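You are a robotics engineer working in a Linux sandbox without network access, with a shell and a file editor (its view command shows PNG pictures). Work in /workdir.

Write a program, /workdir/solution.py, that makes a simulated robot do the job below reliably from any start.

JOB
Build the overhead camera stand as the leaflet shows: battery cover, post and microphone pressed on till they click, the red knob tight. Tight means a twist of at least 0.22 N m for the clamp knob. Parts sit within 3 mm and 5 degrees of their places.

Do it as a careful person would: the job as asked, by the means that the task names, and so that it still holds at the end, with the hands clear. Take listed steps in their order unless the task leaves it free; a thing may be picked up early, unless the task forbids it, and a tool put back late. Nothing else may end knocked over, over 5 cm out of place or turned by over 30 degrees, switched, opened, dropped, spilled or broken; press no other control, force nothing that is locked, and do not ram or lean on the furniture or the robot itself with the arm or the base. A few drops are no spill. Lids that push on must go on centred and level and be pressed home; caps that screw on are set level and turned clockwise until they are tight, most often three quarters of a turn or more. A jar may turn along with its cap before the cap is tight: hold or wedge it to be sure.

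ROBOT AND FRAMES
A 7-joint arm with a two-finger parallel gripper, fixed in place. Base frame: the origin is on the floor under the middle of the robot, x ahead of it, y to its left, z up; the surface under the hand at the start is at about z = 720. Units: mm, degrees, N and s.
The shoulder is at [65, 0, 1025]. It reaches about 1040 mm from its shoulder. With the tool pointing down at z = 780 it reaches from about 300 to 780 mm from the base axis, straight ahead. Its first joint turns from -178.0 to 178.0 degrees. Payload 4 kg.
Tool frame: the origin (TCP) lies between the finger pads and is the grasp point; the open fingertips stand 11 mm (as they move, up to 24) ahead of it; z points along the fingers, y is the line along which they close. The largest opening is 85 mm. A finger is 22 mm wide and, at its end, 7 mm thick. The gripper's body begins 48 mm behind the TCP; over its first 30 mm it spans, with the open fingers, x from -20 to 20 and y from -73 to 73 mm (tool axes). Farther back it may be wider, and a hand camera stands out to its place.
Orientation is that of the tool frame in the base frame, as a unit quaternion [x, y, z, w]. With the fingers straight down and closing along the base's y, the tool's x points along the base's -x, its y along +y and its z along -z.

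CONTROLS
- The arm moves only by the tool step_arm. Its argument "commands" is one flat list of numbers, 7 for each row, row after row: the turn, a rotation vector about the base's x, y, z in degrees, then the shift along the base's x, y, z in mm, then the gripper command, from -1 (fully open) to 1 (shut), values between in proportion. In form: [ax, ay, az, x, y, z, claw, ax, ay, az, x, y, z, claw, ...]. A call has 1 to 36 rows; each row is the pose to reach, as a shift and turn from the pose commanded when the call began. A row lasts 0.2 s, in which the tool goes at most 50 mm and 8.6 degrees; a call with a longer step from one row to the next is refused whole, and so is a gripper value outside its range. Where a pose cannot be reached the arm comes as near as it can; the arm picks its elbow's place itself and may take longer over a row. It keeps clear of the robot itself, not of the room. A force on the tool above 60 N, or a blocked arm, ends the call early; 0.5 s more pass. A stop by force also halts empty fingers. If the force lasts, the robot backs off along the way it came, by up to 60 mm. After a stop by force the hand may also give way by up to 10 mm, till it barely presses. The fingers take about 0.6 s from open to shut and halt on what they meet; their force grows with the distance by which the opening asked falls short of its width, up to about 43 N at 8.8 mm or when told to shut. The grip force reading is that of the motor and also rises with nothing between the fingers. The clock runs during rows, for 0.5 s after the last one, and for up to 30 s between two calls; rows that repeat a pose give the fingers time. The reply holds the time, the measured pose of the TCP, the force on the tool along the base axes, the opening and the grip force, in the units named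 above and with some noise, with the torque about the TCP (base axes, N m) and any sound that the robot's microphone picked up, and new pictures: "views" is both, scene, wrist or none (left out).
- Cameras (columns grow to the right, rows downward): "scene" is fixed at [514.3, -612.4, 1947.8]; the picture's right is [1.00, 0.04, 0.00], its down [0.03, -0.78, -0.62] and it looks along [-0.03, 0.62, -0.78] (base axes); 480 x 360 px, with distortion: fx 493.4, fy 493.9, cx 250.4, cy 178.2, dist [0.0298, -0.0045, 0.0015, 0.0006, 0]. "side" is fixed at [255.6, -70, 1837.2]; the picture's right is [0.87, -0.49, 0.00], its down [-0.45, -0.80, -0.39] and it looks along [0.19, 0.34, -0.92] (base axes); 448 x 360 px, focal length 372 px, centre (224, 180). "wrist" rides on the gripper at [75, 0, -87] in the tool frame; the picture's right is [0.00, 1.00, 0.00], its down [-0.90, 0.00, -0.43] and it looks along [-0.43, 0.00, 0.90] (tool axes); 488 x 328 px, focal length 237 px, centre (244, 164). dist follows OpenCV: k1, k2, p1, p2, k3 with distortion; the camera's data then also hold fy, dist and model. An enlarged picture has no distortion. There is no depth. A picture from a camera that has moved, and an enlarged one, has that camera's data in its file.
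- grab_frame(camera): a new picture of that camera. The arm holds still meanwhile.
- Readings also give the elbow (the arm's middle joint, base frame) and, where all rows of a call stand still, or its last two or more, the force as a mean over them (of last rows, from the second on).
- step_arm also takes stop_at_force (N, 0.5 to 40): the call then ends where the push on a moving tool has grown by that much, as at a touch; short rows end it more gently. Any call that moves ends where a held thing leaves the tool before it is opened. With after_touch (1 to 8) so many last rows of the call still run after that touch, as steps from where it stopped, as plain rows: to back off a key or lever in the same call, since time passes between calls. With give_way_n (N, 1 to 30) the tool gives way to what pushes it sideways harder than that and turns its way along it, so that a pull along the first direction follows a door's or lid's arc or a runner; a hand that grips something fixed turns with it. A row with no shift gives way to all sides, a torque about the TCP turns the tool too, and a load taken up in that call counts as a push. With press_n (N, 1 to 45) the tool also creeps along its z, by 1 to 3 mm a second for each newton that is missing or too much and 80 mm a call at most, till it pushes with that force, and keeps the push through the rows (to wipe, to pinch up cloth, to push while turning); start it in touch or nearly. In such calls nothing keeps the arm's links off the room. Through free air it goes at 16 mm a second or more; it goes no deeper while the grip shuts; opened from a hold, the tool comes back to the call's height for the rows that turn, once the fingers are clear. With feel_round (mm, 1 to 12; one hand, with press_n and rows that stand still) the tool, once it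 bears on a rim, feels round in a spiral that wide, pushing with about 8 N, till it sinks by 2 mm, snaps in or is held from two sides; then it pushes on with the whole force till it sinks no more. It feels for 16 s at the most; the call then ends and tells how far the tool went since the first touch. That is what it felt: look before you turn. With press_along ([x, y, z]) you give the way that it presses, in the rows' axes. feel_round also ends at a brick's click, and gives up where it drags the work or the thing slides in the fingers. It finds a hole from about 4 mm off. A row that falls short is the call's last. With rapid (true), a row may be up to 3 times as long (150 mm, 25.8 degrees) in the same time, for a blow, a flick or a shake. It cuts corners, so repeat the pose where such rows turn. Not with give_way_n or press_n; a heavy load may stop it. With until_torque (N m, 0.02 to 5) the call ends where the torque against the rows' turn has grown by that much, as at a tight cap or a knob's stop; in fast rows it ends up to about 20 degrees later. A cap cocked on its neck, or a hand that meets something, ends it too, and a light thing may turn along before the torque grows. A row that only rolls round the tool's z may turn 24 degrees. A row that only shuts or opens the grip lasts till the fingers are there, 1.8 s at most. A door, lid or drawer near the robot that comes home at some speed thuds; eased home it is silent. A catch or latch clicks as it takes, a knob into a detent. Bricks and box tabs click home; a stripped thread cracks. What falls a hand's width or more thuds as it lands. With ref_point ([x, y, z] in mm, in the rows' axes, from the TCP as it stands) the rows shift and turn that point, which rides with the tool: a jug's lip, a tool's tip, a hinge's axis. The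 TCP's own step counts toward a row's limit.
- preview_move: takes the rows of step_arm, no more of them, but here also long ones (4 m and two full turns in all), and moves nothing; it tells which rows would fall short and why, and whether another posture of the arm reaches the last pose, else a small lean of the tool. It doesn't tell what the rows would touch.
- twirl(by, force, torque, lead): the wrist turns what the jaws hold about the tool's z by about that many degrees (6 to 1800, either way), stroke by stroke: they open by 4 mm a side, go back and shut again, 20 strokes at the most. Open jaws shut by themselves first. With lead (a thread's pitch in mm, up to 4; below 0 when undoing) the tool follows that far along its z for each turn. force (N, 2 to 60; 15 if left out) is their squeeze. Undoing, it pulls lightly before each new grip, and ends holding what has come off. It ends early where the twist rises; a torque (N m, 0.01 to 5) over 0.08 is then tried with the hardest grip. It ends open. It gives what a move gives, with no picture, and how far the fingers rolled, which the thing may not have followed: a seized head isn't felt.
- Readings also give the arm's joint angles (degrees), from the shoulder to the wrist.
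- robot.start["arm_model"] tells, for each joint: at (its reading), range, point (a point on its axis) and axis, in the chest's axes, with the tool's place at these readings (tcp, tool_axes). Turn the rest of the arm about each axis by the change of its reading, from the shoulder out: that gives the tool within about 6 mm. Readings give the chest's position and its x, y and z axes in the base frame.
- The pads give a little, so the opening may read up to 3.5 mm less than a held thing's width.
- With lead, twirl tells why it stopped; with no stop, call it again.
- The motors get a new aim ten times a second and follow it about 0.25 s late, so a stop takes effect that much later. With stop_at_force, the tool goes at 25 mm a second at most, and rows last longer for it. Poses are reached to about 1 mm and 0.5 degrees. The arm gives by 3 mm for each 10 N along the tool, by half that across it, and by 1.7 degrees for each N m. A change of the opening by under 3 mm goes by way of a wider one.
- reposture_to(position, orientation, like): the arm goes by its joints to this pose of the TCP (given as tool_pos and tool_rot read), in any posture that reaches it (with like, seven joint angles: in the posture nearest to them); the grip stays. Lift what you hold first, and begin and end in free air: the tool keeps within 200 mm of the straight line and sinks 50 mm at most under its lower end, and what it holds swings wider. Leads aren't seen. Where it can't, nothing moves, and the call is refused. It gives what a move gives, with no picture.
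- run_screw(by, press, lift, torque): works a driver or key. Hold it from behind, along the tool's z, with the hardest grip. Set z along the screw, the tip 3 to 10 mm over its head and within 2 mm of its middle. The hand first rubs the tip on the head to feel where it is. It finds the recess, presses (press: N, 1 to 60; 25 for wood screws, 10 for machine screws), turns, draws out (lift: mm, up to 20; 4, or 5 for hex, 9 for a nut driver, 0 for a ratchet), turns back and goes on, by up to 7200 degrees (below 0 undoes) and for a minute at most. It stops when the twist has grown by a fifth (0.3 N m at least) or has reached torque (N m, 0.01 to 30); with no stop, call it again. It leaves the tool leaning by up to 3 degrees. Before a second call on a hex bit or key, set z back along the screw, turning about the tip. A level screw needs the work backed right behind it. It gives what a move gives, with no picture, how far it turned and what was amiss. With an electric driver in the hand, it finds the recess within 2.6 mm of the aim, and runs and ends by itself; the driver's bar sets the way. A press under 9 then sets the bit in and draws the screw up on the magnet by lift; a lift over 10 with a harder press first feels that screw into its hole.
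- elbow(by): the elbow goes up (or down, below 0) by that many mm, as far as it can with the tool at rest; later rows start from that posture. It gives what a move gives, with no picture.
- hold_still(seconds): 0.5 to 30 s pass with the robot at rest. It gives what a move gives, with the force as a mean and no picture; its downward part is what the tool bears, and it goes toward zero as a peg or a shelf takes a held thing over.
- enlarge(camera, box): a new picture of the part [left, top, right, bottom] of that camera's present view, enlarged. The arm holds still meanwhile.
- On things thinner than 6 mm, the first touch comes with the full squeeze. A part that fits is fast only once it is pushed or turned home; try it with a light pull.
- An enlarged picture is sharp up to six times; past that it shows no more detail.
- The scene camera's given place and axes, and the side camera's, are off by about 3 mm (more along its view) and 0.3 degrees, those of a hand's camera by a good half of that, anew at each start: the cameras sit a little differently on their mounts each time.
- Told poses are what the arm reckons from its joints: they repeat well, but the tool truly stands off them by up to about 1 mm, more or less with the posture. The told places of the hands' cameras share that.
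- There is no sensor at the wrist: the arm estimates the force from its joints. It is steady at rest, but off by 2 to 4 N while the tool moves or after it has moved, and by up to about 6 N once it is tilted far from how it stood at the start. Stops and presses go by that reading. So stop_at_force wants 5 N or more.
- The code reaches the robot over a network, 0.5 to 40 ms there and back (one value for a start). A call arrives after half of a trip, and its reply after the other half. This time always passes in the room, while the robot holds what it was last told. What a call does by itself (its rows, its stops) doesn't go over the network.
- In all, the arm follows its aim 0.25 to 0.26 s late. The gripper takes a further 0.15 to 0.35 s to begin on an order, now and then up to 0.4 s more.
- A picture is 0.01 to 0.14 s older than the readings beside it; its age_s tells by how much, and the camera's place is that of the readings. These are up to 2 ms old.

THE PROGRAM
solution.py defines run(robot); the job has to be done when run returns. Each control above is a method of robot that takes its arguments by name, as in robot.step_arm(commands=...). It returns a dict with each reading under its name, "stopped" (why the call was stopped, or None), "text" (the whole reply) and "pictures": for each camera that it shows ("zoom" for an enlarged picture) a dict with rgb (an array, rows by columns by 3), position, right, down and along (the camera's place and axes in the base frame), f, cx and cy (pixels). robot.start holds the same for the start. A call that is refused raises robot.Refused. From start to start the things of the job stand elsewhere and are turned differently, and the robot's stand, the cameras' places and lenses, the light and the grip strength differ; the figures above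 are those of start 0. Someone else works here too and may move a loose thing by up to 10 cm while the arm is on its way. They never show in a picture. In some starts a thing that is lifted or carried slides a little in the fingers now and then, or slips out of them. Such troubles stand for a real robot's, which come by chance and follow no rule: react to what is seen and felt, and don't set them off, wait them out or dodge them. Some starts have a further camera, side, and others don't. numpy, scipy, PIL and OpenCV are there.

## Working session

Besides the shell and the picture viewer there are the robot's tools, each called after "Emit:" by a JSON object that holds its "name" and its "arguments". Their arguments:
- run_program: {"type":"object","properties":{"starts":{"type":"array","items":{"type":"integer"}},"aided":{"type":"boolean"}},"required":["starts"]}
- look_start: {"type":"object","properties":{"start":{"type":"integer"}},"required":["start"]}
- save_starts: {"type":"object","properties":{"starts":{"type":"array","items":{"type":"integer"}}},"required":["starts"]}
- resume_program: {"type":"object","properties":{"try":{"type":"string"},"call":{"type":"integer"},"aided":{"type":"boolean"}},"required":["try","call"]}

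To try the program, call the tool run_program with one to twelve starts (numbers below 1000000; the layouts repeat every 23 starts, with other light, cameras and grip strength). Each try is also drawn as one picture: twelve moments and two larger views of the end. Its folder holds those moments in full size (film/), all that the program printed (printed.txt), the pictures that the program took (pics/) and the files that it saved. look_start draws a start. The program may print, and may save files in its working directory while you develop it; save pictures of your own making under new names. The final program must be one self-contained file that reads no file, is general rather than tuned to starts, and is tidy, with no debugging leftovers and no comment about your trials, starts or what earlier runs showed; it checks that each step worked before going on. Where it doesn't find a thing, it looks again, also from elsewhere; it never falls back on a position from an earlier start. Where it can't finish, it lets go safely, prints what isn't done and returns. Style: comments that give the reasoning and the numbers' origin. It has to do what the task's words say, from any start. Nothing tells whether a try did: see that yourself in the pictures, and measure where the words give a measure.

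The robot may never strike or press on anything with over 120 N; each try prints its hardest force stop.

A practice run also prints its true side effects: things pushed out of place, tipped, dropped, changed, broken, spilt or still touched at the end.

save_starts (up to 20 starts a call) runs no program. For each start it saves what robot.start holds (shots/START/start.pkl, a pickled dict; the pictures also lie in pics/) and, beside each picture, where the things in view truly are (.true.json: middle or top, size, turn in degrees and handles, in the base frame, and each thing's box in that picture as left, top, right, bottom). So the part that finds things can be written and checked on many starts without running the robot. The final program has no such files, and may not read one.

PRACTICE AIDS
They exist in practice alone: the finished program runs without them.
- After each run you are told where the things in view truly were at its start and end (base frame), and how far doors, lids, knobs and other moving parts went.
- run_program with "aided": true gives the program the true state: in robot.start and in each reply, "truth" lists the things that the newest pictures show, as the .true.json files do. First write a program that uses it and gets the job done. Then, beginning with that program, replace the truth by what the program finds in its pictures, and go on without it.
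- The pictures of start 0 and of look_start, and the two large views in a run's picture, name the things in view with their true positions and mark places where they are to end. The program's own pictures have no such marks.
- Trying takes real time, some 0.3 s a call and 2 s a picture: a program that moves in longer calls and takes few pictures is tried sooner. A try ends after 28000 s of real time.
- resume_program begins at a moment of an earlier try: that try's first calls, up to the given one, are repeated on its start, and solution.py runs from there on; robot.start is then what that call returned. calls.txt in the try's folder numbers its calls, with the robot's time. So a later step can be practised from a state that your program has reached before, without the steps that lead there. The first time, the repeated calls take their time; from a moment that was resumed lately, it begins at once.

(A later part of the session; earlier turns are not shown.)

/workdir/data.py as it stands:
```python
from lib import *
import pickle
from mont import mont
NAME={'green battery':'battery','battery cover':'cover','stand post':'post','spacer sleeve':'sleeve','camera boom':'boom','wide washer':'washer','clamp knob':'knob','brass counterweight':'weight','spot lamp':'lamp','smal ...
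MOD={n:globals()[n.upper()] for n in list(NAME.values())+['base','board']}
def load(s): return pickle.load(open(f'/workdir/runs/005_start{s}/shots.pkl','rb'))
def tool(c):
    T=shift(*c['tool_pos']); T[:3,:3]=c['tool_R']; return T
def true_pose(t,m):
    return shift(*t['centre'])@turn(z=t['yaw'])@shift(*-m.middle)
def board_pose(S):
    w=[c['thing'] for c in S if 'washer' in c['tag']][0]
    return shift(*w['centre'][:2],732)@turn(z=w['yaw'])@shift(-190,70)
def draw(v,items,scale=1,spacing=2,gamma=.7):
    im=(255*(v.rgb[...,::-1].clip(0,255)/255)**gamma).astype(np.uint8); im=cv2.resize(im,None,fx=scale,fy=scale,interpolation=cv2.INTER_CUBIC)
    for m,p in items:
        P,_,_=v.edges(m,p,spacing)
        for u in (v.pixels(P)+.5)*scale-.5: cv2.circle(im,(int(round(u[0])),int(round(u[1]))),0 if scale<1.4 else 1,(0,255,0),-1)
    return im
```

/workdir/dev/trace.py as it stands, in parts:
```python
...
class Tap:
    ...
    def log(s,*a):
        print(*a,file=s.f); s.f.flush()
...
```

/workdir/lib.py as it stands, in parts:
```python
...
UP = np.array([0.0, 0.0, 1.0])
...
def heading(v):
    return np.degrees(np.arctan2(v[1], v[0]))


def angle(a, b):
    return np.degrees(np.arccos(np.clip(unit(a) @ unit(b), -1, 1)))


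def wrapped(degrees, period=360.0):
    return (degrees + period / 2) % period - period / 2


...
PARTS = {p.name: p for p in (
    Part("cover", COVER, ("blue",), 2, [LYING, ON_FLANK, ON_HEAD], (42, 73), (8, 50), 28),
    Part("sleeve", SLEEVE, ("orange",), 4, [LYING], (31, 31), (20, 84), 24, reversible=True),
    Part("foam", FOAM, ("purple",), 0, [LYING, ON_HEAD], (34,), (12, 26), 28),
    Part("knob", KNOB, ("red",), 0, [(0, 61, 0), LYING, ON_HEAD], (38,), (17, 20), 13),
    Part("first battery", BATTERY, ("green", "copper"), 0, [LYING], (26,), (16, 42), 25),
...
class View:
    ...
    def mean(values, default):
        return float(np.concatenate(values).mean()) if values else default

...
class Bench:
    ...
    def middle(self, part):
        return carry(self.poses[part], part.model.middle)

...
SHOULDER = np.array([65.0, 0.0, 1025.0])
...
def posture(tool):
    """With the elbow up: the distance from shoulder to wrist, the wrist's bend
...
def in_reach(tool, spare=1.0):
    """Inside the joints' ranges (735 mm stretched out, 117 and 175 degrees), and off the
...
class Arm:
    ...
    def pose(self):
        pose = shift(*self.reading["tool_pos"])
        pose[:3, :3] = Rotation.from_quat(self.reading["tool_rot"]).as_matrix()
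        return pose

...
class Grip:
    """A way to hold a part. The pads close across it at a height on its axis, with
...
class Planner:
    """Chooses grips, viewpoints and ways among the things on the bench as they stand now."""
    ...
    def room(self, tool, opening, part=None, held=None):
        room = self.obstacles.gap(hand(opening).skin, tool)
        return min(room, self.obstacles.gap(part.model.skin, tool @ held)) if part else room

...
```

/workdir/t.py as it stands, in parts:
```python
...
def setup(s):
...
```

```bash
cd /workdir && cat > t4.py <<'E'
from t import *
for s,n in ((1,'second battery'),(2,'cover'),(2,'post'),(3,'weight'),(4,'knob'),(5,'post'),(5,'cover'),(6,'cover')):
    S,b,err,sc=setup(s); P=pickle.load(open(f'tmp/poses{s}.pkl','rb')); b.poses={PARTS[n]:p for n,p in P.items()}
    part=PARTS[n]; pose=b.poses[part]; m=b.middle(part); pl=Planner(b,part)
    print(s,n,np.round(m),'r',round(np.hypot(*(m-SHOULDER)[:2])),'top dir rel',round(wrapped(heading(pose[:3,2])-heading(m-SHOULDER))))
    for spin in (0,90,180,270):
        o=[]
        for pitch in (0,40,-40,60,-60):
            g=Grip(part,spin,pitch,part.model.size[2],part.depth) if pitch==0 else Grip(part,spin,pitch,np.mean(part.waist),7)
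            t=pose@g.tool
            if angle(t[:3,2],-UP)<70: o.append('%d: %s %s room %.0f'%(pitch,np.round(posture(t)),in_reach(t),pl.room(t,g.width)))
        if o: print('   ',spin,' | '.join(o[:2]))
E
OMP_NUM_THREADS=1 python3 t4.py
```

```text
1 second battery [135. 746. 732.] r 749 top dir rel 54
    0 -40: [925. 121.  50.] False room 2 | -60: [858. 110.  49.] False room 3
    180 40: [ 925.  121. -130.] False room 2 | 60: [ 858.  110. -131.] False room 3
2 cover [538. 498. 741.] r 687 top dir rel 44
    90 40: [ 884.  126. -139.] False room 10 | 60: [ 810.  113. -140.] False room 12
    270 -40: [884. 126.  41.] False room 8 | -60: [810. 113.  40.] False room 12
2 post [623. 552. 733.] r 784 top dir rel 51
    0 -40: [984. 124.  49.] False room -2 | -60: [917. 113.  46.] False room 3
    180 40: [ 984.  124. -131.] False room 2 | 60: [ 917.  113. -134.] False room 3
3 weight [795.  67. 743.] r 733 top dir rel 97
    0 0: [ 734.   91. -159.] False room 8 | 40: [543.  18. -66.] True room 1
    90 0: [734.  91. -69.] False room 8 | 40: [831. 109. -61.] False room 1
    180 0: [734.  91.  21.] False room 8 | 40: [932. 126.  20.] False room 1
    270 0: [734.  91. 111.] False room 8 | 40: [689.  67.  75.] True room 1
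4 knob [784. -76. 732.] r 723 top dir rel -2
    0 0: [725.  82.  77.] False room 4 | 40: [798. 105.  66.] False room -11
    90 0: [725.  82. 167.] False room 9 | 40: [523.  13.  47.] True room -7
    180 0: [ 725.   82. -103.] False room 4 | 40: [707.  76. -73.] True room 4
    270 0: [725.  82. -13.] False room 9 | 40: [929. 127. -13.] False room 9
5 post [ 91. 719. 800.] r 720 top dir rel -5
    0 0: [734.  99. -53.] False room 25 | 40: [863. 121. -51.] False room 25
    90 0: [734.  99.  37.] False room 25 | 40: [897. 127.  37.] False room 25
    180 0: [734.  99. 127.] False room 25 | 40: [618.  51.  80.] True room 25
    270 0: [ 734.   99. -143.] False room 25 | 40: [568.  34. -82.] True room 5
5 cover [339. 661. 754.] r 716 top dir rel -20
    0 0: [778. 105.  20.] False room 25 | 40: [959. 135.  22.] False room 7
    90 0: [777. 104. 110.] False room 25 | 40: [717.  82.  91.] True room 9
    180 0: [ 778.  105. -160.] False room 25 | 40: [ 573.   27. -115.] True room 19
    270 0: [777. 104. -70.] False room 25 | 40: [853. 117. -68.] False room -2
6 cover [319. 677. 757.] r 723 top dir rel -26
    0 0: [786. 105. -16.] False room 25 | 40: [970. 136. -18.] False room 25
    90 0: [784. 104.  74.] False room 25 | 40: [847. 115.  72.] False room 19
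    180 0: [786. 105. 164.] False room 25 | 40: [574.  20. 137.] True room 3
    270 0: [ 784.  104. -106.] False room 25 | 40: [740.  97. -96.] False room 19
```

Emit:
{"name": "run_program", "arguments": {"starts": [7,3,2], "aided": true}}

```text
start 7: the program ran to its end; ended at 201 s after 123 calls; force stops 0; side effects: none; picture: runs/016_start7/film.png
truly, at the start (base frame, mm): green battery middle [177.0, 327.0, 745.0], turned -98.0 degrees; green battery middle [120.0, 387.0, 745.0], turned 116.0 degrees; spacer sleeve middle [203.0, 554.0, 778.0], turned 116.0 degrees; camera boom middle [341.0, 280.0, 751.0], turned -45.0 degrees; wide washer middle [487.0, 162.0, 741.0], turned -45.0 degrees; brass counterweight middle [358.0, 150.0, 731.0], turned -149.0 degrees; spot lamp middle [750.0, 114.0, 736.0], turned 60.0 degrees; small camera middle [485.0, 72.0, 754.0], turned 64.0 degrees; foam windscreen middle [711.0, 228.0, 752.0], turned 27.0 degrees; battery cover middle [62.0, 497.0, 760.0], turned 137.0 degrees; stand post middle [53.0, 610.0, 801.0], turned -136.0 degrees; clamp knob middle [646.0, 280.0, 745.0], turned -19.0 degrees; pencil microphone middle [204.0, 643.0, 769.0], turned -45.0 degrees; camera parts board middle [402.0, 346.0, 740.0], turned -45.0 degrees; camera stand base middle [441.0, 385.0, 752.0], turned -45.0 degrees
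truly, at the end (base frame, mm): green battery middle [438.0, 318.0, 769.0], turned -120.0 degrees; green battery middle [459.0, 297.0, 769.0], turned -8.0 degrees; spacer sleeve middle [203.0, 554.0, 778.0], turned 116.0 degrees; camera boom middle [341.0, 280.0, 751.0], turned -45.0 degrees; wide washer middle [487.0, 162.0, 741.0], turned -45.0 degrees; brass counterweight middle [358.0, 150.0, 731.0], turned -149.0 degrees; spot lamp middle [750.0, 114.0, 736.0], turned 60.0 degrees; small camera middle [485.0, 72.0, 754.0], turned 64.0 degrees; foam windscreen middle [711.0, 228.0, 752.0], turned 27.0 degrees; battery cover middle [448.0, 307.0, 772.0], turned -45.0 degrees; stand post middle [53.0, 610.0, 801.0], turned -136.0 degrees; clamp knob middle [646.0, 280.0, 745.0], turned -19.0 degrees; pencil microphone middle [204.0, 643.0, 769.0], turned -45.0 degrees; camera parts board middle [402.0, 346.0, 740.0], turned -45.0 degrees
truly, parts that move: door lever turns from 0 (shut) to 40 (open) degrees: -0 at the start, -0 to -0 on the way, -0 at the end
post: the arm fell short
post: the arm fell short
post: the arm fell short
post: the arm fell short
Not done: post, sleeve, boom, washer, knob, weight, lamp, camera, mic, foam

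start 3: the program ran to its end; ended at 1064 s after 631 calls; force stops 0; side effects: none; picture: runs/016_start3/film.png
truly, at the start (base frame, mm): green battery middle [322.0, 199.0, 757.0], turned -2.0 degrees; green battery middle [288.0, 566.0, 757.0], turned 98.0 degrees; spacer sleeve middle [329.0, 525.0, 778.0], turned -98.0 degrees; camera boom middle [170.0, 312.0, 751.0], turned 132.0 degrees; wide washer middle [523.0, 56.0, 741.0], turned -45.0 degrees; brass counterweight middle [795.0, 65.0, 743.0], turned 139.0 degrees; spot lamp middle [764.0, -18.0, 736.0], turned 82.0 degrees; small camera middle [351.0, 125.0, 754.0], turned 84.0 degrees; foam windscreen middle [544.0, -53.0, 752.0], turned 68.0 degrees; battery cover middle [107.0, 511.0, 754.0], turned 0.0 degrees; stand post middle [131.0, 624.0, 733.0], turned 135.0 degrees; clamp knob middle [697.0, -81.0, 736.0], turned 109.0 degrees; pencil microphone middle [240.0, 537.0, 769.0], turned -45.0 degrees; camera parts board middle [438.0, 240.0, 740.0], turned -45.0 degrees; camera stand base middle [477.0, 279.0, 752.0], turned -45.0 degrees
truly, at the end (base frame, mm): green battery middle [494.0, 192.0, 769.0], turned -81.0 degrees; green battery middle [472.0, 213.0, 769.0], turned 134.0 degrees; spacer sleeve middle [480.0, 326.0, 826.0], turned -133.0 degrees; camera boom middle [503.0, 303.0, 891.0], turned -44.0 degrees; wide washer middle [480.0, 327.0, 895.0], turned 0.0 degrees; brass counterweight middle [795.0, 66.0, 743.0], turned 139.0 degrees; spot lamp middle [764.0, -18.0, 736.0], turned 82.0 degrees; small camera middle [351.0, 126.0, 754.0], turned 84.0 degrees; foam windscreen middle [544.0, -52.0, 752.0], turned 68.0 degrees; battery cover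 middle [483.0, 202.0, 772.0], turned 135.0 degrees; stand post middle [480.0, 326.0, 826.0], turned 137.0 degrees; clamp knob middle [480.0, 326.0, 910.0], turned -179.0 degrees; pencil microphone middle [239.0, 537.0, 769.0], turned -45.0 degrees
second battery: it has been moved
cover: it isn't fast
knob: it isn't fast
knob: it is nowhere to be seen
knob: it is nowhere to be seen
knob: it is nowhere to be seen
Not done: knob, weight, lamp, camera, mic, foam

start 2: the program ran to its end; ended at 469 s after 301 calls; force stops 0; side effects: none; picture: runs/016_start2/film.png
truly, at the start (base frame, mm): green battery middle [698.0, 205.0, 745.0], turned -44.0 degrees; green battery middle [539.0, 398.0, 757.0], turned -34.0 degrees; spacer sleeve middle [412.0, 373.0, 778.0], turned -122.0 degrees; camera boom middle [464.0, 234.0, 751.0], turned 0.0 degrees; wide washer middle [459.0, -130.0, 741.0], turned -90.0 degrees; brass counterweight middle [622.0, -246.0, 743.0], turned -104.0 degrees; spot lamp middle [750.0, -307.0, 736.0], turned 145.0 degrees; small camera middle [650.0, -167.0, 754.0], turned 2.0 degrees; foam windscreen middle [544.0, -348.0, 740.0], turned 30.0 degrees; battery cover middle [538.0, 498.0, 741.0], turned 1.0 degrees; stand post middle [622.0, 551.0, 733.0], turned 96.0 degrees; clamp knob middle [401.0, -182.0, 745.0], turned -134.0 degrees; pencil microphone middle [599.0, 410.0, 769.0], turned -90.0 degrees
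truly, at the end (base frame, mm): green battery middle [534.0, -15.0, 769.0], turned -146.0 degrees; green battery middle [535.0, 15.0, 769.0], turned -67.0 degrees; spacer sleeve middle [412.0, 373.0, 778.0], turned -122.0 degrees; camera boom middle [464.0, 234.0, 751.0], turned 0.0 degrees; wide washer middle [459.0, -130.0, 741.0], turned -90.0 degrees; brass counterweight middle [622.0, -246.0, 743.0], turned -104.0 degrees; spot lamp middle [750.0, -307.0, 736.0], turned 145.0 degrees; small camera middle [650.0, -167.0, 754.0], turned 2.0 degrees; foam windscreen middle [544.0, -348.0, 740.0], turned 30.0 degrees; battery cover middle [534.0, 0.0, 772.0], turned 90.0 degrees; stand post middle [449.0, 500.0, 733.0], turned 15.0 degrees; clamp knob middle [401.0, -182.0, 745.0], turned -134.0 degrees; pencil microphone middle [599.0, 410.0, 769.0], turned -90.0 degrees
truly, parts that move: door lever turns from 0 (shut) to 40 (open) degrees: -0 at the start, -0 to -0 on the way, -0 at the end
cover: it won't go in
post: the arm fell short
post: the arm fell short
post: the arm fell short
post: the arm fell short
Not done: post, sleeve, boom, washer, knob, weight, lamp, camera, mic, foam
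```

```bash
cd /workdir && cat > dev/l.sh <<'E'
#!/bin/bash
# usage: l.sh run from to  (call numbers) ; compact log
awk -v a=$2 -v b=$3 '/^    \. /{n=$2} n>=a&&n<=b' /workdir/runs/$1/log.txt | sed -e 's/, /,/g; s/  */ /g; s/\[ /[/g; s/ \]/]/g; s/stopped in row/STOP/; s/the force on the tool changed by.*as/force/; s/out of reach,approached as far as the arm can/OOR/' | cut -c1-${4:-230}
E
chmod +x dev/l.sh; dev/l.sh 016_start7 0 62 | grep -v "< search"; dev/l.sh 016_start7 108 118 330
```

```text
 . 2 step 1 t 1.3 [249.2,386.2,1051.6] F [-0.6,-0.7,-0.5] Mz -0.03 w 85.1 0.1 j [62,17,-2,85,0,77,115] 
 . 3 step 6 t 3.6 [248.8,386.9,1052.3] F [-0.4,-0.7,0.1] Mz -0.11 w 85.1 0.1 j [98,20,49,86,-16,80,16] 
 . 4 step 1 t 4.4 [248.8,387.0,1051.8] F [-0.4,-0.5,0.4] Mz -0.07 w 85.1 0.1 j [98,20,49,86,-16,80,16] 
< find_bench = None cpu 2 [414.1 341.1 732.]/0 [590. 518.3 720.]/27
 . 7 step 7 t 8.0 [457.2,419.1,1006.3] F [-0.4,-0.4,0.1] Mz -0.01 w 85.1 0.0 j [62,49,39,44,-21,99,48] 
 . 9 step 10 t 11.7 [327.5,311.7,967.5] F [1.2,3.4,-0.8] Mz -0.28 w 85.1 0.1 j [76,4,13,129,45,25,40] 
 . 11 step 27 t 17.7 [426.7,300.3,995.1] F [-0.9,0.4,-0.6] Mz -0.18 w 85.1 0.1 j [63,18,44,102,-34,56,-58] 
 . 13 step 7 t 19.7 [490.8,369.1,1006.6] F [-0.5,-0.6,0.1] Mz 0.1 w 85.1 0.2 j [49,44,32,52,-28,96,-39] 
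 match base 0.56 ERR [-0.4 -0.9 0.6] tilt 0.0/0 yaw -45.1/-45.0
< calibrate = None cpu 1 mount [-1.16 -0.14 -4.41] [-0.04 -0.11 -0.06]
 . 15 step 8 t 22.6 [598.4,318.5,1050.7] F [-0.1,-0.3,0.0] Mz 0.03 w 85.1 0.1 j [35,49,38,34,-38,103,-81] 
 . 17 step 6 t 24.5 [472.6,470.7,1050.9] F [-0.1,-0.6,-0.4] Mz -0.06 w 85.1 0.1 j [53,49,36,33,-37,103,-81] 
 . 19 step 6 t 26.5 [310.1,599.8,1050.6] F [-0.5,-1.2,0.0] Mz -0.05 w 85.1 0.1 j [76,47,42,39,-38,94,-121] 
 . 21 step 5 t 28.2 [173.5,667.7,1027.9] F [-0.9,-0.3,-0.4] Mz -0.08 w 85.1 0.1 j [95,39,40,63,-40,66,-110] 
 . 23 step 6 t 30.1 [54.8,624.8,1050.9] F [-0.3,-0.5,0.5] Mz 0.04 w 85.1 0.0 j [96,45,32,41,-32,95,-100] 
 . 25 step 6 t 31.9 [198.3,489.1,1050.8] F [-0.8,-0.8,-0.8] Mz -0.04 w 85.1 0.1 j [87,29,34,70,-26,87,-73] 
 . 27 step 6 t 33.7 [338.7,345.0,1051.3] F [-0.9,-1.0,0.7] Mz -0.11 w 85.1 0.0 j [69,23,38,80,-22,87,-50] 
 . 29 step 6 t 35.5 [483.3,215.8,1050.8] F [-0.4,0.5,0.0] Mz -0.06 w 85.1 0.1 j [43,32,37,67,-21,95,-17] 
 . 31 step 6 t 37.5 [623.5,72.2,1051.0] F [-1.0,-1.1,0.0] Mz -0.01 w 85.1 0.0 j [16,48,36,35,-27,110,-6] 
 . 33 step 13 t 40.8 [688.7,-117.6,1050.7] F [-0.8,1.2,-0.3] Mz -0.07 w 85.1 0.1 j [-6,53,44,25,-46,107,-83] 
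 . 35 step 5 t 42.6 [748.3,25.4,1032.3] F [-0.1,1.1,-1.0] Mz -0.02 w 85.1 0.0 j [15,45,47,53,-49,78,-90] 
 . 37 step 5 t 44.4 [700.8,172.0,1050.8] F [-0.2,0.5,-0.6] Mz -0.06 w 85.1 0.1 j [18,54,42,23,-45,104,-105] 
< survey = None cpu 17 [401.9 344.5 732.5]/0 [581.6 504.1 720.]/27
 cover [60.5 496.3 732.5]/0 ERR [-1.5 -0.7 0.5] tilt 0.0/0 yaw 137.0/137.0
 sleeve [202.3 553.2 732.6]/0 ERR [-0.7 -0.8 0.6] tilt 0.0/0 yaw 25.9/116.0
 foam [710. 228.5 732.5]/0 ERR [-1. 0.5 0.5] tilt 0.0/0 yaw -92.1/27.0
 knob [645.5 279.9 732.5]/0 ERR [-0.5 -0.1 0.5] tilt 0.0/0 yaw 87.8/-19.0
 first battery [175.4 326. 720.6]/0 ERR [-1.6 -1. 0.6] tilt 0.0/0 yaw -24.7/-98.0
 second battery [118.2 385.9 720.5]/0 ERR [-1.8 -1.1 0.5] tilt 0.0/0 yaw -51.1/116.0
 boom [316.3 303. 732.5]/0 ERR [-1.4 -0.4 0.5] tilt 0.0/0 yaw -45.1/-45.0
 lamp [749.3 113.9 720.5]/0 ERR [-0.7 -0.1 0.5] tilt 0.0/0 yaw -79.3/60.0
 weight [356.3 149.4 722.1]/1 ERR [-1.4 -0.5 2.1] tilt 1.5/0 yaw 22.5/-149.0
 mic MISSING
 washer [486. 161.6 740.6]/0 ERR [-1. -0.4 1.1] tilt 0.0/0 yaw 104.5/-45.0
 camera [484. 71.3 732.6]/0 ERR [-1. -0.7 0.7] tilt 0.0/0 yaw 63.5/64.0
 post [52.5 609.3 720.5]/0 ERR [-0.5 -0.7 1.] tilt 0.0/0 yaw 43.3/-136.0
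> do first battery @ 38
 > fetch first battery @ 38
 . 39 step 16 t 65.7 [193.6,279.1,895.8] F [0.1,0.0,-0.6] Mz -0.13 w 85.1 0.3 j [71,9,17,130,-18,36,-108] 
 . 41 step 14 t 69.2 [218.6,352.3,895.5] F [-0.9,-1.0,0.3] Mz -0.07 w 85.1 0.1 j [60,26,-1,102,-5,59,-27] 
 match battery 0.79 ERR [-0.6 -0.8 1.] tilt 0.3/0 yaw -115.0/-98.0
 match battery 0.78 ERR [-0.8 -0.8 0.6] tilt 0.0/0 yaw -113.6/-98.0
 < look_closely first battery = True cpu 0 
 < fitting_grip first battery = grip(pitch 0 tcp [0. 0. 49.] open 50 lift [0. 0. 35.]) cpu 0 
 > pick first battery grip(pitch 0 tcp [0. 0. 49.] open 50 lift [0. 0. 35.]) @ 42
 . 43 step 6 t 71.2 [175.7,326.5,816.2] F [-0.3,-0.1,0.7] Mz -0.04 w 49.9 0.1 j [64,27,-7,123,7,29,-11] 
 match battery 0.72 ERR [-0.6 -0.9 0.8] tilt 0.0/0 yaw -113.6/-98.0
 . 45 step 5 9.0 t 72.8 [176.1,325.8,793.4] F [-0.2,-0.4,1.2] Mz 0.37 w 49.9 0.1 j [65,30,-6,124,8,25,-12] 
 . 46 step 6 9.0 t 74.5 [176.7,326.3,769.7] F [-0.6,0.3,1.0] Mz 0.27 w 49.9 0.0 j [65,34,-5,125,9,20,-12] 
 . 47 step 2 t 76.0 [176.6,326.6,769.6] F [0.2,0.1,0.1] Mz 0.07 w 25.6 41.7 j [65,34,-5,125,9,20,-12] 
 . 48 step 5 t 77.6 [176.6,326.4,804.5] F [-1.0,-0.5,-1.6] Mz -0.34 w 25.6 42.1 j [64,29,-7,123,7,27,-11] 
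 < pick first battery = None cpu 0 
 < fetch first battery = None cpu 0 
 > take_aim first battery @ 48
 . 49 step 15 t 81.2 [416.1,296.7,829.1] F [-0.3,0.7,-1.0] Mz 0.08 w 25.6 41.4 j [38,35,-1,100,1,43,4] 
 match battery 0.80 ERR [-0.1 -0.3 0.9] tilt 0.2/0 yaw -134.8/-119.0
 match battery 0.80 ERR [0.1 -0.1 1.2] tilt 0.3/0 yaw -134.8/-119.0
 < look_at_held = None cpu 0 held [-0.1 -0.2 48.2] [0.1 0.1]
 < take_aim first battery = [437.2 317.6 793.2]/180 cpu 0 ERR [0.2 -0.6 0.9] tilt 0.0/0 yaw -45.2/-45.0
 > lower first battery [437.2 317.6 793.2]/180 @ 52
 . 53 step 2 t 82.3 [437.8,318.5,830.9] F [-3.1,-1.1,-1.5] Mz -0.1 w 25.6 41.8 j [39,38,-1,94,1,47,4] 
 . 54 step 3 t 83.5 [437.2,317.8,823.1] F [-1.1,0.0,-1.2] Mz 0.06 w 25.6 41.5 j [39,39,-1,94,1,46,4] 
 . 55 step 2 t 84.4 [437.3,317.5,815.1] F [-0.3,0.2,-0.5] Mz 0.17 w 25.6 41.9 j [39,39,-1,95,1,44,3] 
 . 56 step 14 6.0 t 87.7 [437.5,318.2,794.3] F [-1.0,-0.5,0.0] Mz 0.08 w 25.6 41.9 j [39,42,-1,95,1,42,4] 
 < lower first battery = True cpu 0 
 > release 50 @ 56
 . 57 step 2 t 89.2 [437.5,318.2,794.3] F [-0.5,-0.8,-0.1] Mz 0.06 w 40.6 0.1 j [39,42,-1,95,1,42,4] 
 . 58 step 4 t 90.6 [437.1,317.9,844.1] F [-0.1,-1.1,-1.5] Mz -0.23 w 40.6 0.0 j [39,37,0,93,0,49,5] 
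 < release 50 = None cpu 0 
 > inspect first battery [437. 317.6 745.]/0 @ 58
 . 59 step 4 t 92.0 [454.7,348.1,894.1] F [-2.2,-0.8,-0.6] Mz 0.07 w 40.6 0.1 j [41,43,-2,70,4,75,15] 
 . 61 step 14 t 95.5 [404.7,329.6,894.4] F [0.2,0.5,-0.9] Mz 0.04 w 40.6 0.2 j [32,32,-25,97,29,54,88] 
 match battery 0.80 ERR [-0.5 0.1 1.2] tilt 0.3/0 yaw -45.2/-120.0
 match battery 0.80 ERR [-0.5 0.2 1.2] tilt 0.2/0 yaw 42.6/-120.0
 match battery 0.80 ERR [-0.4 0.1 1.] tilt 0.0/0 yaw 41.2/-120.0
 < inspect first battery = True cpu 0 
< do first battery = None cpu 1 
> do second battery @ 62
 > fetch second battery @ 62
 . 108 step 4 t 166.6 [448.3,307.2,847.2] F [-0.3,-0.2,-1.6] Mz -0.07 w 56.0 0.0 j [51,38,21,93,-16,51,-68] 
 < release 53 = None cpu 0 
 > inspect cover [448. 306. 745.2]/0 @ 108
 . 109 step 4 t 168.0 [460.1,282.7,914.8] F [-1.5,0.1,-0.2] Mz -0.13 w 56.0 0.0 j [42,32,21,91,-24,61,-72] 
 . 111 step 19 t 172.5 [453.1,332.8,914.8] F [-0.1,-0.9,-0.2] Mz -0.07 w 56.0 0.0 j [40,40,-6,73,10,74,30] 
 match cover 0.84 ERR [0. -0.6 2.1] tilt 0.3/0 yaw -44.6/-45.0
 match cover 0.84 ERR [0. -0.6 2.1] tilt 0.3/0 yaw -44.6/-45.0
 match cover 0.85 ERR [-0.1 -0.6 1.4] tilt 0.0/0 yaw -44.5/-45.0
 < inspect cover = True cpu 1 
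< do cover = None cpu 1 
> do post @ 112
 > fetch post @ 112
 . 113 step 18 t 177.3 [28.2,595.4,993.3] F [0.3,0.7,-0.8] Mz 0.04 w 56.0 0.0 j [81,43,-36,60,34,81,97] 
 . 115 step 36 t 185.3 [51.8,473.3,1021.7] F [-1.4,0.9,-0.5] Mz -0.06 w 56.0 0.1 j [79,2,-10,127,-2,5,-65] 
 . 116 step 36 t 190.8 [52.3,472.9,974.6] F [-0.5,0.6,0.4] Mz 0.03 w 56.0 0.0 j [132,9,47,135,52,-11,67] {'OOR': "row 25 (row 25: the arm would meet the robot's body; short by 2.0 mm and 8.0 degrees)"}
 . 117 step 19 t 195.7 [51.4,472.7,960.4] F [0.1,1.0,1.0] Mz -0.13 w 56.0 0.0 j [93,10,3,135,4,-11,174] {'OOR': "row 8 (row 8: the arm would meet the robot's body; short by 1.0 mm and 3.0 degrees)"}
 ! look_closely SETBACK the arm fell short
 ! fetch SETBACK the arm fell short
! do SETBACK the arm fell short
> let_go the arm fell short @ 117
< let_go the arm fell short = None cpu 0 
> do post @ 117
 > fetch post @ 117
 . 118 step 12 t 196.6 [51.5,472.6,960.4] F [0.1,0.8,0.9] Mz -0.16 w 56.0 0.0 j [93,10,3,135,4,-11,174] {'OOR': "row 1 (row 1: the arm would meet the robot's body; short by 13.0 mm and 8.0 degrees)"}
```

```bash
cd /workdir && grep -h "search mic\|calibrate\|MISSING" runs/016_*/log.txt | head -12; grep -n "SETBACK\|> press\|> tighten" runs/016_start3/log.txt | head -12 | cut -c1-100; grep -B6 "pick SETBACK it has been" runs/016_start3/log.txt | cut -c1-200; grep -B12 -A6 "> press" runs/016_start3/log.txt | head -42 | cut -c1-200;  grep -A75 "> tighten" runs/016_start3/log.txt | grep -v "step 1 t" | cut -c6-190
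```

```text
< calibrate  = None cpu 1 mount [ 0.39  1.25 -2.88] [-0.08  0.21 -0.16]
 < search mic = 0.42 [599.8 409.9 732.9]/0 cpu 2 ERR [ 0.8 -0.1  1.4] tilt 0.0/0 yaw 21.9/-90.0
< calibrate  = None cpu 1 mount [-0.99 -3.37 -1.5 ] [-0.09  0.07 -0.08]
 < search mic = 0.69 [239.1 537.5 731.3]/0 cpu 0 ERR [-0.9  0.5 -0.2] tilt 0.0/0 yaw -102.8/-45.0
      camera MISSING
      knob MISSING
      knob MISSING
      knob MISSING
< calibrate  = None cpu 1 mount [-1.16 -0.14 -4.41] [-0.04 -0.11 -0.06]
 < search mic = 0.34 [203.6 642.5 732.5]/0 cpu 2 ERR [-0.4 -0.5  1. ] tilt 0.0/0 yaw 74.6/-45.0
      mic MISSING
128:  ! pick SETBACK it has been moved
129: ! fetch SETBACK it has been moved
130:! do SETBACK it has been moved
207: > press  @ 132
217:! do SETBACK it isn't fast
249: > press  @ 156
326: > press  @ 200
523: > tighten  @ 317
745:! do SETBACK it isn't fast
789: ! fetch SETBACK it is nowhere to be seen
790:! do SETBACK it is nowhere to be seen
819: ! fetch SETBACK it is nowhere to be seen
       match battery 0.79 ERR [-0.9  0.6 -0.7] tilt 0.0/0 yaw -67.4/-2.0
  < look_closely second battery = True cpu 0 
  < fitting_grip second battery = grip(pitch 0 tcp [ 0.  0. 49.] open 50 lift [ 0.  0. 35.]) cpu 0 
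  > pick second battery grip(pitch 0 tcp [ 0.  0. 49.] open 50 lift [ 0.  0. 35.]) @ 84
    . 85 step 7 t 115.4 [320.6, 199.9, 827.4] F [0.2, 1.3, -0.4] Mz -0.02 w 49.6 0.1 j [44, 24, 9, 126, -7, 30, 8]  
       match battery 0.02 ERR [-64.6   6.7  -0.7] tilt 0.0/0 yaw -67.4/-8.0
  ! pick SETBACK it has been moved
 > take_aim cover @ 124
    . 125 step 30 t 178.8 [444.4, 239.7, 863.2] F [-0.5, 0.0, -0.2] Mz -0.02 w 42.2 33.7 j [54, 34, 34, 101, -23, 51, -55]  
       match cover 0.89 ERR [0.  0.1 0.6] tilt 0.3/1 yaw 135.4/135.0
       match cover 0.89 ERR [0.  0.1 0.6] tilt 0.3/1 yaw 135.4/135.0
  < look_at_held  = None cpu 0 held [-0.7  0.  50.6] [ 0.  -0.1]
 < take_aim cover = [484.  200.2 794.6]/180 cpu 0 ERR [-0.7 -0.4  0.2] tilt 0.1/0 yaw -44.8/-45.0
 > lower cover [484.  200.2 794.6]/180 @ 128
    . 129 step 3 t 180.1 [483.5, 200.4, 865.1] F [-0.3, 1.2, 0.0] Mz 0.01 w 42.2 34.1 j [47, 35, 34, 98, -24, 52, -48]  
    . 130 step 3 t 181.2 [484.3, 200.9, 857.1] F [-0.6, 0.3, 0.6] Mz -0.07 w 42.2 33.4 j [47, 36, 33, 99, -24, 51, -48]  
    . 131 step 3 t 182.3 [484.0, 200.1, 848.7] F [0.2, 0.7, 1.8] Mz 0.01 w 42.2 33.5 j [46, 37, 33, 99, -25, 51, -48]  
    . 132 step 28 6.0 t 188.5 [483.9, 200.1, 795.6] F [0.0, 0.4, 0.9] Mz -0.14 w 42.2 34.1 j [44, 42, 29, 102, -28, 43, -45]  {'heard': 'snap'}
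 < lower cover = True cpu 0 
 > press  @ 132
    . 133 step 4 t 189.8 [483.9, 200.1, 795.5] F [-2.9, -1.4, 9.4] Mz 0.18 w 42.2 33.7 j [44, 42, 29, 102, -28, 43, -45]  
    . 134 step 2 t 190.7 [483.9, 200.1, 795.5] F [-3.8, -2.4, 14.8] Mz 0.07 w 42.2 34.0 j [44, 42, 29, 102, -28, 43, -45]  
    . 135 step 3 t 191.8 [484.0, 200.1, 795.5] F [-6.1, -3.3, 21.9] Mz -0.15 w 42.2 33.4 j [44, 42, 29, 101, -28, 43, -45]  
    . 136 step 1 t 192.6 [483.9, 200.1, 795.5] F [-0.6, -0.2, 6.4] Mz -0.14 w 42.2 33.6 j [44, 42, 29, 102, -28, 43, -45]  
 < press  = False cpu 0 
 > release 53 @ 136
--
 > take_aim cover @ 148
    . 149 step 3 t 212.7 [443.7, 240.2, 862.9] F [1.2, 1.2, -0.2] Mz 0.06 w 42.2 33.9 j [54, 34, 34, 101, -24, 51, -54]  
       match cover 0.91 ERR [ 0.3 -0.2  0.2] tilt 0.4/0 yaw 135.1/135.0
       match cover 0.90 ERR [ 0.3 -0.2  0.2] tilt 0.4/0 yaw 135.1/135.0
  < look_at_held  = None cpu 0 held [ 1.1 -0.1 50.7] [-0.6  0.1]
 < take_aim cover = [483.5 201.2 794.7]/179 cpu 0 ERR [-0.3 -0.4  0.2] tilt 0.1/0 yaw -44.8/-45.0
 > lower cover [483.5 201.2 794.7]/179 @ 152
    . 153 step 3 t 214.1 [483.1, 200.8, 863.9] F [-1.7, 1.2, -0.9] Mz -0.14 w 42.2 34.2 j [46, 35, 33, 98, -24, 53, -48]  
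    . 154 step 3 t 215.2 [483.0, 201.6, 856.5] F [-1.0, 0.9, 0.0] Mz 0.04 w 42.2 33.3 j [46, 36, 32, 98, -25, 52, -47]  
    . 155 step 2 t 216.1 [484.0, 201.0, 849.0] F [0.5, 1.2, 0.4] Mz 0.1 w 42.2 33.6 j [45, 37, 32, 99, -25, 51, -47]  
    . 156 step 28 6.0 t 222.2 [483.1, 201.2, 796.3] F [-0.1, 0.7, 2.4] Mz 0.09 w 42.2 34.0 j [44, 42, 29, 101, -28, 44, -45]  
 < lower cover = True cpu 0 
 > press  @ 156
    . 157 step 4 t 223.6 [483.3, 201.1, 795.3] F [-2.1, -0.4, 7.9] Mz -0.16 w 42.2 34.1 j [44, 42, 29, 101, -28, 43, -45]  {'heard': 'snap'}
    . 158 step 1 t 224.3 [483.3, 201.1, 795.3] F [-1.1, 0.0, 3.7] Mz -0.15 w 42.2 34.0 j [44, 42, 29, 101, -28, 43, -45]  
 < press  = True cpu 0 
 > release 53 @ 158
    . 159 step 2 t 226.0 [483.2, 201.1, 795.2] F [0.2, 0.5, -0.1] Mz 0.07 w 56.3 0.0 j [44, 42, 29, 101, -28, 43, -45]  
    . 160 step 4 t 227.3 [482.9, 200.6, 846.5] F [-0.7, 0.7, -0.9] Mz -0.09 w 56.3 0.0 j [46, 37, 32, 99, -24, 51, -48]  
--
 > take_aim post @ 192
    . 193 step 23 t 287.6 [459.3, 302.2, 933.1] F [0.7, 0.6, -0.2] Mz -0.12 w 19.8 34.2 j [42, 31, 10, 85, -6, 63, 14]  
ghten  @ 317
 319 step 12 0.7 t 468.7 [480.1, 325.4, 938.2] F [-1.5, -1.8, 6.3] Mz -0.02 w 37.8 33.5 j [68, 44, 59, 79, -39, 77, -103]  
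 320 step 2 t 470.3 [480.0, 325.4, 938.3] F [0.5, 0.6, -0.1] Mz 0.12 w 48.3 0.1 j [68, 44, 59, 79, -39, 77, -103]  
 322 step 11 t 474.9 [480.2, 324.5, 939.3] F [0.4, -0.2, 0.4] Mz -0.12 w 48.3 0.1 j [5, 51, -67, 76, 46, 80, 67]  
 323 step 2 t 476.2 [480.3, 324.2, 939.7] F [-2.9, -0.4, 1.0] Mz -0.19 w 38.1 33.4 j [6, 51, -67, 76, 46, 81, 67]  
 325 step 10 0.7 t 480.4 [480.0, 325.1, 938.9] F [-4.2, -1.6, 7.4] Mz -0.1 w 38.1 34.0 j [69, 45, 62, 79, -41, 78, -75]  
 326 step 2 t 482.1 [479.9, 325.0, 938.8] F [-0.6, 1.2, 0.0] Mz -0.07 w 48.3 0.0 j [69, 45, 62, 79, -41, 78, -74]  
 328 step 10 t 486.2 [480.8, 324.3, 939.0] F [-0.1, -0.3, -0.9] Mz -0.15 w 48.3 0.0 j [5, 52, -68, 76, 47, 81, 64]  
 329 step 2 t 488.1 [480.3, 324.0, 939.3] F [-0.7, -0.3, -0.4] Mz 0.06 w 37.8 33.6 j [5, 52, -68, 76, 47, 81, 64]  
 331 step 10 0.7 t 492.2 [479.8, 325.2, 938.8] F [-4.0, -1.2, 7.5] Mz 0.01 w 37.8 33.8 j [68, 44, 60, 79, -39, 77, -75]  
 332 step 2 t 493.9 [479.7, 325.1, 938.8] F [-1.1, 0.2, -0.9] Mz 0.08 w 48.3 0.1 j [68, 44, 60, 79, -39, 77, -75]  
 334 step 10 t 498.2 [479.5, 324.8, 938.5] F [-0.6, 0.3, 0.0] Mz -0.08 w 48.3 0.0 j [5, 51, -67, 76, 46, 80, 66]  
 335 step 2 t 500.1 [479.5, 324.7, 938.5] F [-1.4, -0.1, -0.5] Mz -0.13 w 37.1 33.8 j [6, 51, -67, 76, 46, 80, 66]  
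 337 step 10 0.7 t 504.2 [480.5, 324.6, 937.8] F [-2.7, -0.5, 8.6] Mz -0.14 w 37.1 33.5 j [71, 48, 69, 79, -46, 81, -71]  
 338 step 2 t 506.0 [480.4, 324.5, 937.8] F [-0.3, 0.3, 0.4] Mz -0.03 w 47.7 0.0 j [71, 48, 69, 79, -46, 81, -71]  
 340 step 10 t 510.1 [480.2, 325.1, 938.2] F [-0.2, 1.2, 1.4] Mz -0.22 w 47.7 0.1 j [7, 48, -61, 76, 41, 78, 64]  
 341 step 2 t 511.4 [480.0, 324.4, 938.4] F [-0.6, 0.6, 2.1] Mz -0.01 w 37.1 33.4 j [7, 48, -61, 76, 41, 78, 64]  
 343 step 10 0.7 t 515.6 [480.6, 324.5, 937.5] F [-3.9, -0.2, 7.9] Mz 0.01 w 37.1 33.9 j [69, 46, 64, 80, -42, 79, -77]  
 344 step 2 t 517.3 [480.5, 324.4, 937.6] F [-0.5, 0.7, 0.0] Mz -0.2 w 48.0 0.0 j [69, 46, 64, 80, -42, 78, -77]  
 346 step 10 t 521.5 [480.9, 325.0, 937.5] F [-0.7, -0.1, 0.8] Mz -0.13 w 48.0 0.1 j [5, 53, -71, 76, 49, 82, 62]  
 347 step 2 t 523.3 [479.8, 324.6, 937.4] F [-0.2, 0.3, -0.1] Mz 0.0 w 37.8 34.2 j [5, 53, -71, 76, 49, 82, 62]  
 349 step 6 t 525.8 [479.8, 324.7, 937.3] F [-1.9, -2.9, 8.5] Mz -0.11 w 37.8 33.8 j [5, 51, -67, 76, 46, 80, 47]  
 350 step 2 t 527.3 [479.8, 324.7, 937.4] F [-0.5, -0.3, -0.5] Mz -0.19 w 48.0 0.0 j [5, 51, -67, 76, 46, 80, 47]  
 352 step 2 t 529.9 [479.7, 324.6, 937.5] F [-0.5, 0.0, -0.6] Mz -0.12 w 37.8 33.6 j [5, 51, -67, 76, 46, 80, 47]  
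 354 step 9 0.7 t 533.5 [480.5, 324.6, 937.1] F [-2.3, -1.6, 9.0] Mz 0.0 w 37.8 33.6 j [74, 56, 83, 80, -56, 90, -65]  
 355 step 2 t 535.3 [480.4, 324.5, 937.1] F [-0.5, 1.2, -0.1] Mz -0.1 w 48.0 0.1 j [74, 56, 83, 80, -56, 89, -64]  
 357 step 9 t 539.2 [480.6, 324.9, 937.3] F [0.2, 0.1, -0.4] Mz -0.02 w 48.0 0.0 j [5, 52, -68, 76, 47, 81, 54]  
 358 step 2 t 541.1 [480.0, 324.7, 937.6] F [-0.1, 0.6, 3.0] Mz -0.11 w 37.8 34.1 j [5, 52, -68, 76, 47, 81, 54]  
 360 step 9 0.7 t 544.8 [480.6, 324.8, 937.0] F [-2.5, 0.7, 9.2] Mz 0.1 w 37.8 33.4 j [73, 56, 83, 80, -56, 90, -64]  
 361 step 2 t 546.3 [480.5, 324.8, 937.0] F [-1.3, 1.2, -0.2] Mz -0.1 w 48.3 0.0 j [74, 56, 83, 80, -56, 90, -64]  
 363 step 9 t 550.2 [480.2, 324.4, 936.3] F [0.7, 0.0, 0.1] Mz 0.14 w 48.3 0.1 j [5, 52, -68, 76, 48, 81, 54]  
 364 step 2 t 551.5 [479.9, 324.6, 936.5] F [-0.2, -0.2, 0.3] Mz -0.05 w 37.8 33.8 j [5, 52, -68, 76, 47, 81, 54]  
 366 step 6 t 553.9 [479.9, 324.7, 936.4] F [-2.3, -0.9, 8.6] Mz -0.12 w 37.8 33.4 j [6, 50, -64, 76, 44, 79, 39]  
 367 step 2 t 555.7 [479.9, 324.6, 936.4] F [-0.8, 1.0, 0.2] Mz -0.06 w 48.0 0.0 j [6, 50, -64, 77, 44, 79, 39]  
 369 step 2 t 558.4 [480.1, 324.7, 937.0] F [-0.5, 1.4, 2.6] Mz -0.06 w 37.8 33.7 j [6, 50, -64, 76, 44, 79, 39]  
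 371 step 9 0.7 t 561.9 [480.6, 324.6, 936.5] F [-4.0, 0.0, 9.8] Mz 0.07 w 37.8 33.7 j [71, 48, 68, 80, -45, 81, -73]  
 372 step 2 t 563.7 [480.5, 324.4, 936.3] F [0.0, 1.9, -0.8] Mz -0.04 w 48.0 0.0 j [71, 48, 68, 80, -45, 80, -73]  
 374 step 10 t 567.8 [481.0, 324.2, 936.8] F [-0.2, 1.3, -0.7] Mz -0.1 w 48.0 0.1 j [7, 49, -63, 76, 43, 78, 64]  
 375 step 2 t 569.6 [480.4, 324.4, 936.5] F [-0.6, 1.1, 0.0] Mz -0.06 w 38.1 33.4 j [7, 49, -62, 76, 43, 78, 64]  
 377 step 10 0.7 t 573.8 [480.5, 324.8, 935.9] F [-1.8, 1.4, 6.9] Mz -0.11 w 38.1 33.5 j [68, 45, 61, 80, -40, 77, -77]  
 378 step 2 t 575.4 [480.4, 324.7, 935.8] F [-0.8, 1.3, -1.4] Mz 0.14 w 48.3 0.1 j [68, 45, 61, 80, -40, 77, -77]  
 380 step 10 t 579.5 [480.6, 324.2, 935.6] F [-0.9, 1.0, -0.7] Mz -0.04 w 48.3 0.0 j [4, 54, -72, 76, 50, 83, 63]  
 381 step 2 t 581.5 [480.2, 324.6, 935.3] F [-0.4, 0.7, 0.3] Mz -0.03 w 38.1 33.4 j [4, 54, -72, 76, 50, 83, 63]  
 383 step 10 0.7 t 585.7 [480.4, 324.9, 934.8] F [-4.0, -1.8, 6.6] Mz -0.13 w 38.1 33.1 j [65, 42, 52, 80, -34, 73, -77]  
 384 step 2 t 587.5 [480.3, 324.8, 934.8] F [-1.0, 1.2, -0.6] Mz -0.12 w 48.3 0.1 j [65, 41, 52, 80, -34, 73, -77]  
 386 step 10 t 591.6 [480.7, 324.5, 935.6] F [-0.2, 0.4, 0.7] Mz -0.02 w 48.3 0.2 j [5, 53, -70, 76, 48, 81, 68]  
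 387 step 2 t 593.5 [480.0, 325.0, 935.1] F [-1.4, -0.4, 0.3] Mz -0.15 w 38.1 33.8 j [5, 53, -69, 76, 48, 81, 68]  
 389 step 10 0.7 t 597.1 [481.5, 324.8, 934.1] F [-0.2, 0.9, -1.5] Mz -0.04 w 36.8 34.1 j [58, 38, 39, 78, -25, 71, -26] stopped in row 8: the torque grew by the amount asked; the c {'h
 391 step 2 t 599.2 [481.7, 324.7, 934.0] F [-1.0, 0.7, -0.3] Mz 0.0 w 48.6 0.1 j [59, 39, 39, 78, -25, 71, -27]  {'heard': 'snap'}
```

```bash
cd /workdir && grep -n "SETBACK\|righting\|set_down\|< take_aim cover\|< lower cover" runs/016_start2/log.txt | head -40 | cut -c1-150; grep -B16 -m1 "< lower cover = False" runs/016_start2/log.txt | cut -c1-200; grep -B8 -m1 "SETBACK the arm fell" runs/016_start2/log.txt | cut -c1-330; grep "search camera" runs/016_start3/log.txt | head -2
```

```text
140:  < righting cover = grip(pitch 60 tcp [ 0.  1. 30.] open 85 lift [ 0.  0. 35.]) 0 cpu 0 
149:  > set_down 0 @ 96
164:  < set_down 0 = None cpu 0 
185: < take_aim cover = [ 5.340e+02 -5.000e-01  7.964e+02]/179 cpu 0 ERR [ 0.4 -0.6  1.6] tilt 0.0/0 yaw -89.9/-90.0
192: < lower cover = False cpu 0 
198: < take_aim cover = [534.   -0.  796.1]/180 cpu 0 ERR [ 0.4 -0.7  1.6] tilt 0.0/0 yaw -89.9/-90.0
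205: < lower cover = False cpu 0 
211: < take_aim cover = [ 5.338e+02 -2.000e-01  7.964e+02]/180 cpu 0 ERR [ 0.2 -0.8  1.7] tilt 0.0/0 yaw -89.9/-90.0
218: < lower cover = False cpu 0 
224: < take_aim cover = [ 5.337e+02 -1.000e-01  7.965e+02]/180 cpu 0 ERR [ 0.3 -0.5  1.8] tilt 0.0/0 yaw -89.9/-90.0
231: < lower cover = False cpu 0 
237: < take_aim cover = [ 5.337e+02 -3.000e-01  7.964e+02]/180 cpu 0 ERR [ 0.3 -0.8  1.8] tilt 0.0/0 yaw -89.9/-90.0
244: < lower cover = False cpu 0 
250: < take_aim cover = [ 5.340e+02 -1.000e-01  7.963e+02]/180 cpu 0 ERR [ 0.3 -0.6  1.8] tilt 0.0/0 yaw -89.9/-90.0
257: < lower cover = False cpu 0 
263: < take_aim cover = [5.341e+02 2.000e-01 7.965e+02]/180 cpu 0 ERR [ 0.4 -0.5  1.8] tilt 0.0/0 yaw -89.9/-90.0
270: < lower cover = False cpu 0 
271:! do SETBACK it won't go in
273: > set_down  @ 177
288: < set_down  = None cpu 0 
299:  < righting cover = grip(pitch 140 tcp [-6.  0. 12.] open 66 lift [ 0.  0. 35.]) 90 cpu 0 
308:  > set_down 90 @ 195
323:  < set_down 90 = None cpu 0 
330:  < righting cover = grip(pitch 40 tcp [-6.  0. 46.] open 66 lift [ 0.  0. 35.]) 0 cpu 0 
339:  > set_down 0 @ 213
354:  < set_down 0 = None cpu 0 
375: < take_aim cover = [534.4   1.2 797.5]/179 cpu 0 ERR [ 0.6 -0.5  1.8] tilt 0.0/0 yaw -90.1/-90.0
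381: < lower cover = True cpu 0 
408:  < righting post = grip(pitch 120 tcp [-15.   0.  81.] open 44 lift [ 0.  0. 35.]) 90 cpu 0 
418:  > set_down 90 @ 260
433:  < set_down 90 = None cpu 0 
440:  < righting post = grip(pitch 90 tcp [-14.   0.  89.] open 44 lift [ 0.  0. 35.]) 90 cpu 0 
449:  > set_down 90 @ 278
464:  < set_down 90 = None cpu 0 
474:  < righting post = grip(pitch 90 tcp [-14.   0.  89.] open 44 lift [ 0.  0. 35.]) 90 cpu 0 
479:  ! pick SETBACK the arm fell short
480: ! fetch SETBACK the arm fell short
481:! do SETBACK the arm fell short
488:  ! look_closely SETBACK the arm fell short
489: ! fetch SETBACK the arm fell short
    . 113 step 2 t 190.9 [449.9, 497.7, 772.8] F [-0.6, -0.5, 0.1] Mz 0.1 w 42.3 20.2 j [65, 61, 30, 62, -29, 63, 40]  
    . 114 step 5 t 192.5 [450.1, 497.3, 808.3] F [-0.6, -0.4, -1.4] Mz -0.07 w 42.3 19.9 j [65, 58, 31, 61, -28, 66, 39]  
  < pick cover = None cpu 0 
 < fetch cover = None cpu 1 
 > take_aim cover @ 114
    . 115 step 22 t 197.4 [535.1, 54.2, 865.3] F [0.1, -0.8, -0.9] Mz 0.01 w 42.3 20.1 j [45, 50, 69, 96, -50, 70, -53]  
       match cover 0.84 ERR [ 0.5 -0.2  2.5] tilt 0.7/180 yaw -90.0/-90.0
       match cover 0.85 ERR [ 0.5 -0.2  2.6] tilt 0.7/180 yaw -90.0/-90.0
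  < look_at_held  = None cpu 0 held [ 0.7 -0.7 50.8] [-0.7  0.3]
 < take_aim cover = [ 5.340e+02 -5.000e-01  7.964e+02]/179 cpu 0 ERR [ 0.4 -0.6  1.6] tilt 0.0/0 yaw -89.9/-90.0
 > lower cover [ 5.340e+02 -5.000e-01  7.964e+02]/179 @ 118
    . 119 step 3 t 198.8 [534.1, -0.3, 867.3] F [0.3, 0.2, -1.1] Mz 0.01 w 42.3 20.1 j [38, 50, 69, 97, -50, 70, -46]  
    . 120 step 3 t 199.9 [534.1, -0.2, 859.2] F [0.2, -0.8, 0.1] Mz 0.03 w 42.3 19.6 j [38, 50, 69, 97, -50, 69, -45]  
    . 121 step 3 t 201.0 [534.8, -0.9, 850.0] F [-0.3, 0.0, -0.2] Mz 0.1 w 42.3 19.5 j [37, 51, 67, 98, -51, 68, -44]  
    . 122 step 28 6.0 t 203.4 [533.8, -0.4, 847.0] F [-0.6, -1.2, 0.7] Mz 0.16 w 42.3 19.5 j [37, 51, 67, 98, -52, 67, -44] stopped in row 9: the force on the tool changed by as much a 
    . 123 step 2 t 204.3 [533.6, 0.2, 865.0] F [0.5, -1.3, -1.0] Mz -0.17 w 42.3 19.4 j [38, 49, 68, 97, -50, 69, -45]  
 < lower cover = False cpu 0 
   < search post = 0.62 [371.2 479.5 738.5]/93 cpu 2 ERR [ 1.  -0.1  1.3] tilt 93.0/93 yaw -165.6/15.0
  < look_closely post = True cpu 2 
  < fitting_grip post = None cpu 0 
  < righting post = grip(pitch 90 tcp [-14.   0.  89.] open 44 lift [ 0.  0. 35.]) 90 cpu 0 
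  > pick post grip(pitch 90 tcp [-14.   0.  89.] open 44 lift [ 0.  0. 35.]) @ 292
    . 293 step 36 t 460.1 [360.1, 391.2, 1010.4] F [-0.7, -1.9, -2.4] Mz -0.06 w 44.4 0.1 j [117, 47, 109, 128, 88, -64, -99]  
    . 294 step 27 t 462.7 [359.1, 391.9, 1043.9] F [-1.9, -2.3, -2.0] Mz -0.03 w 44.4 0.1 j [119, 46, 115, 124, 94, -66, -175]  {'out of reach, approached as far as the arm can': 'row 10 (row 10: joint 7 at its end (1 is at the shoulder); short by 5.0 mm and 8.0 degrees)'}
    . 295 step 9 t 463.8 [391.8, 429.5, 963.8] F [-1.8, -1.9, -0.4] Mz 0.02 w 44.4 0.0 j [101, 63, 107, 108, 94, -84, -175]  {'out of reach, approached as far as the arm can': 'row 3 (row 3: joint 7 at its end (1 is at the shoulder); short by 12.0 mm and 2.0 degrees)'}
  ! pick SETBACK the arm fell short
 < search camera = 0.24 [208.4 568.2 748.2]/90 cpu 6 ERR [-158.8  458.3   -5.8] tilt 90.0/0 yaw 123.8/84.0
   < search camera = 0.55 [357.  109.8 733.2]/20 cpu 3 ERR [ 7.8 -8.6 -0. ] tilt 20.4/0 yaw 165.1/84.0
```

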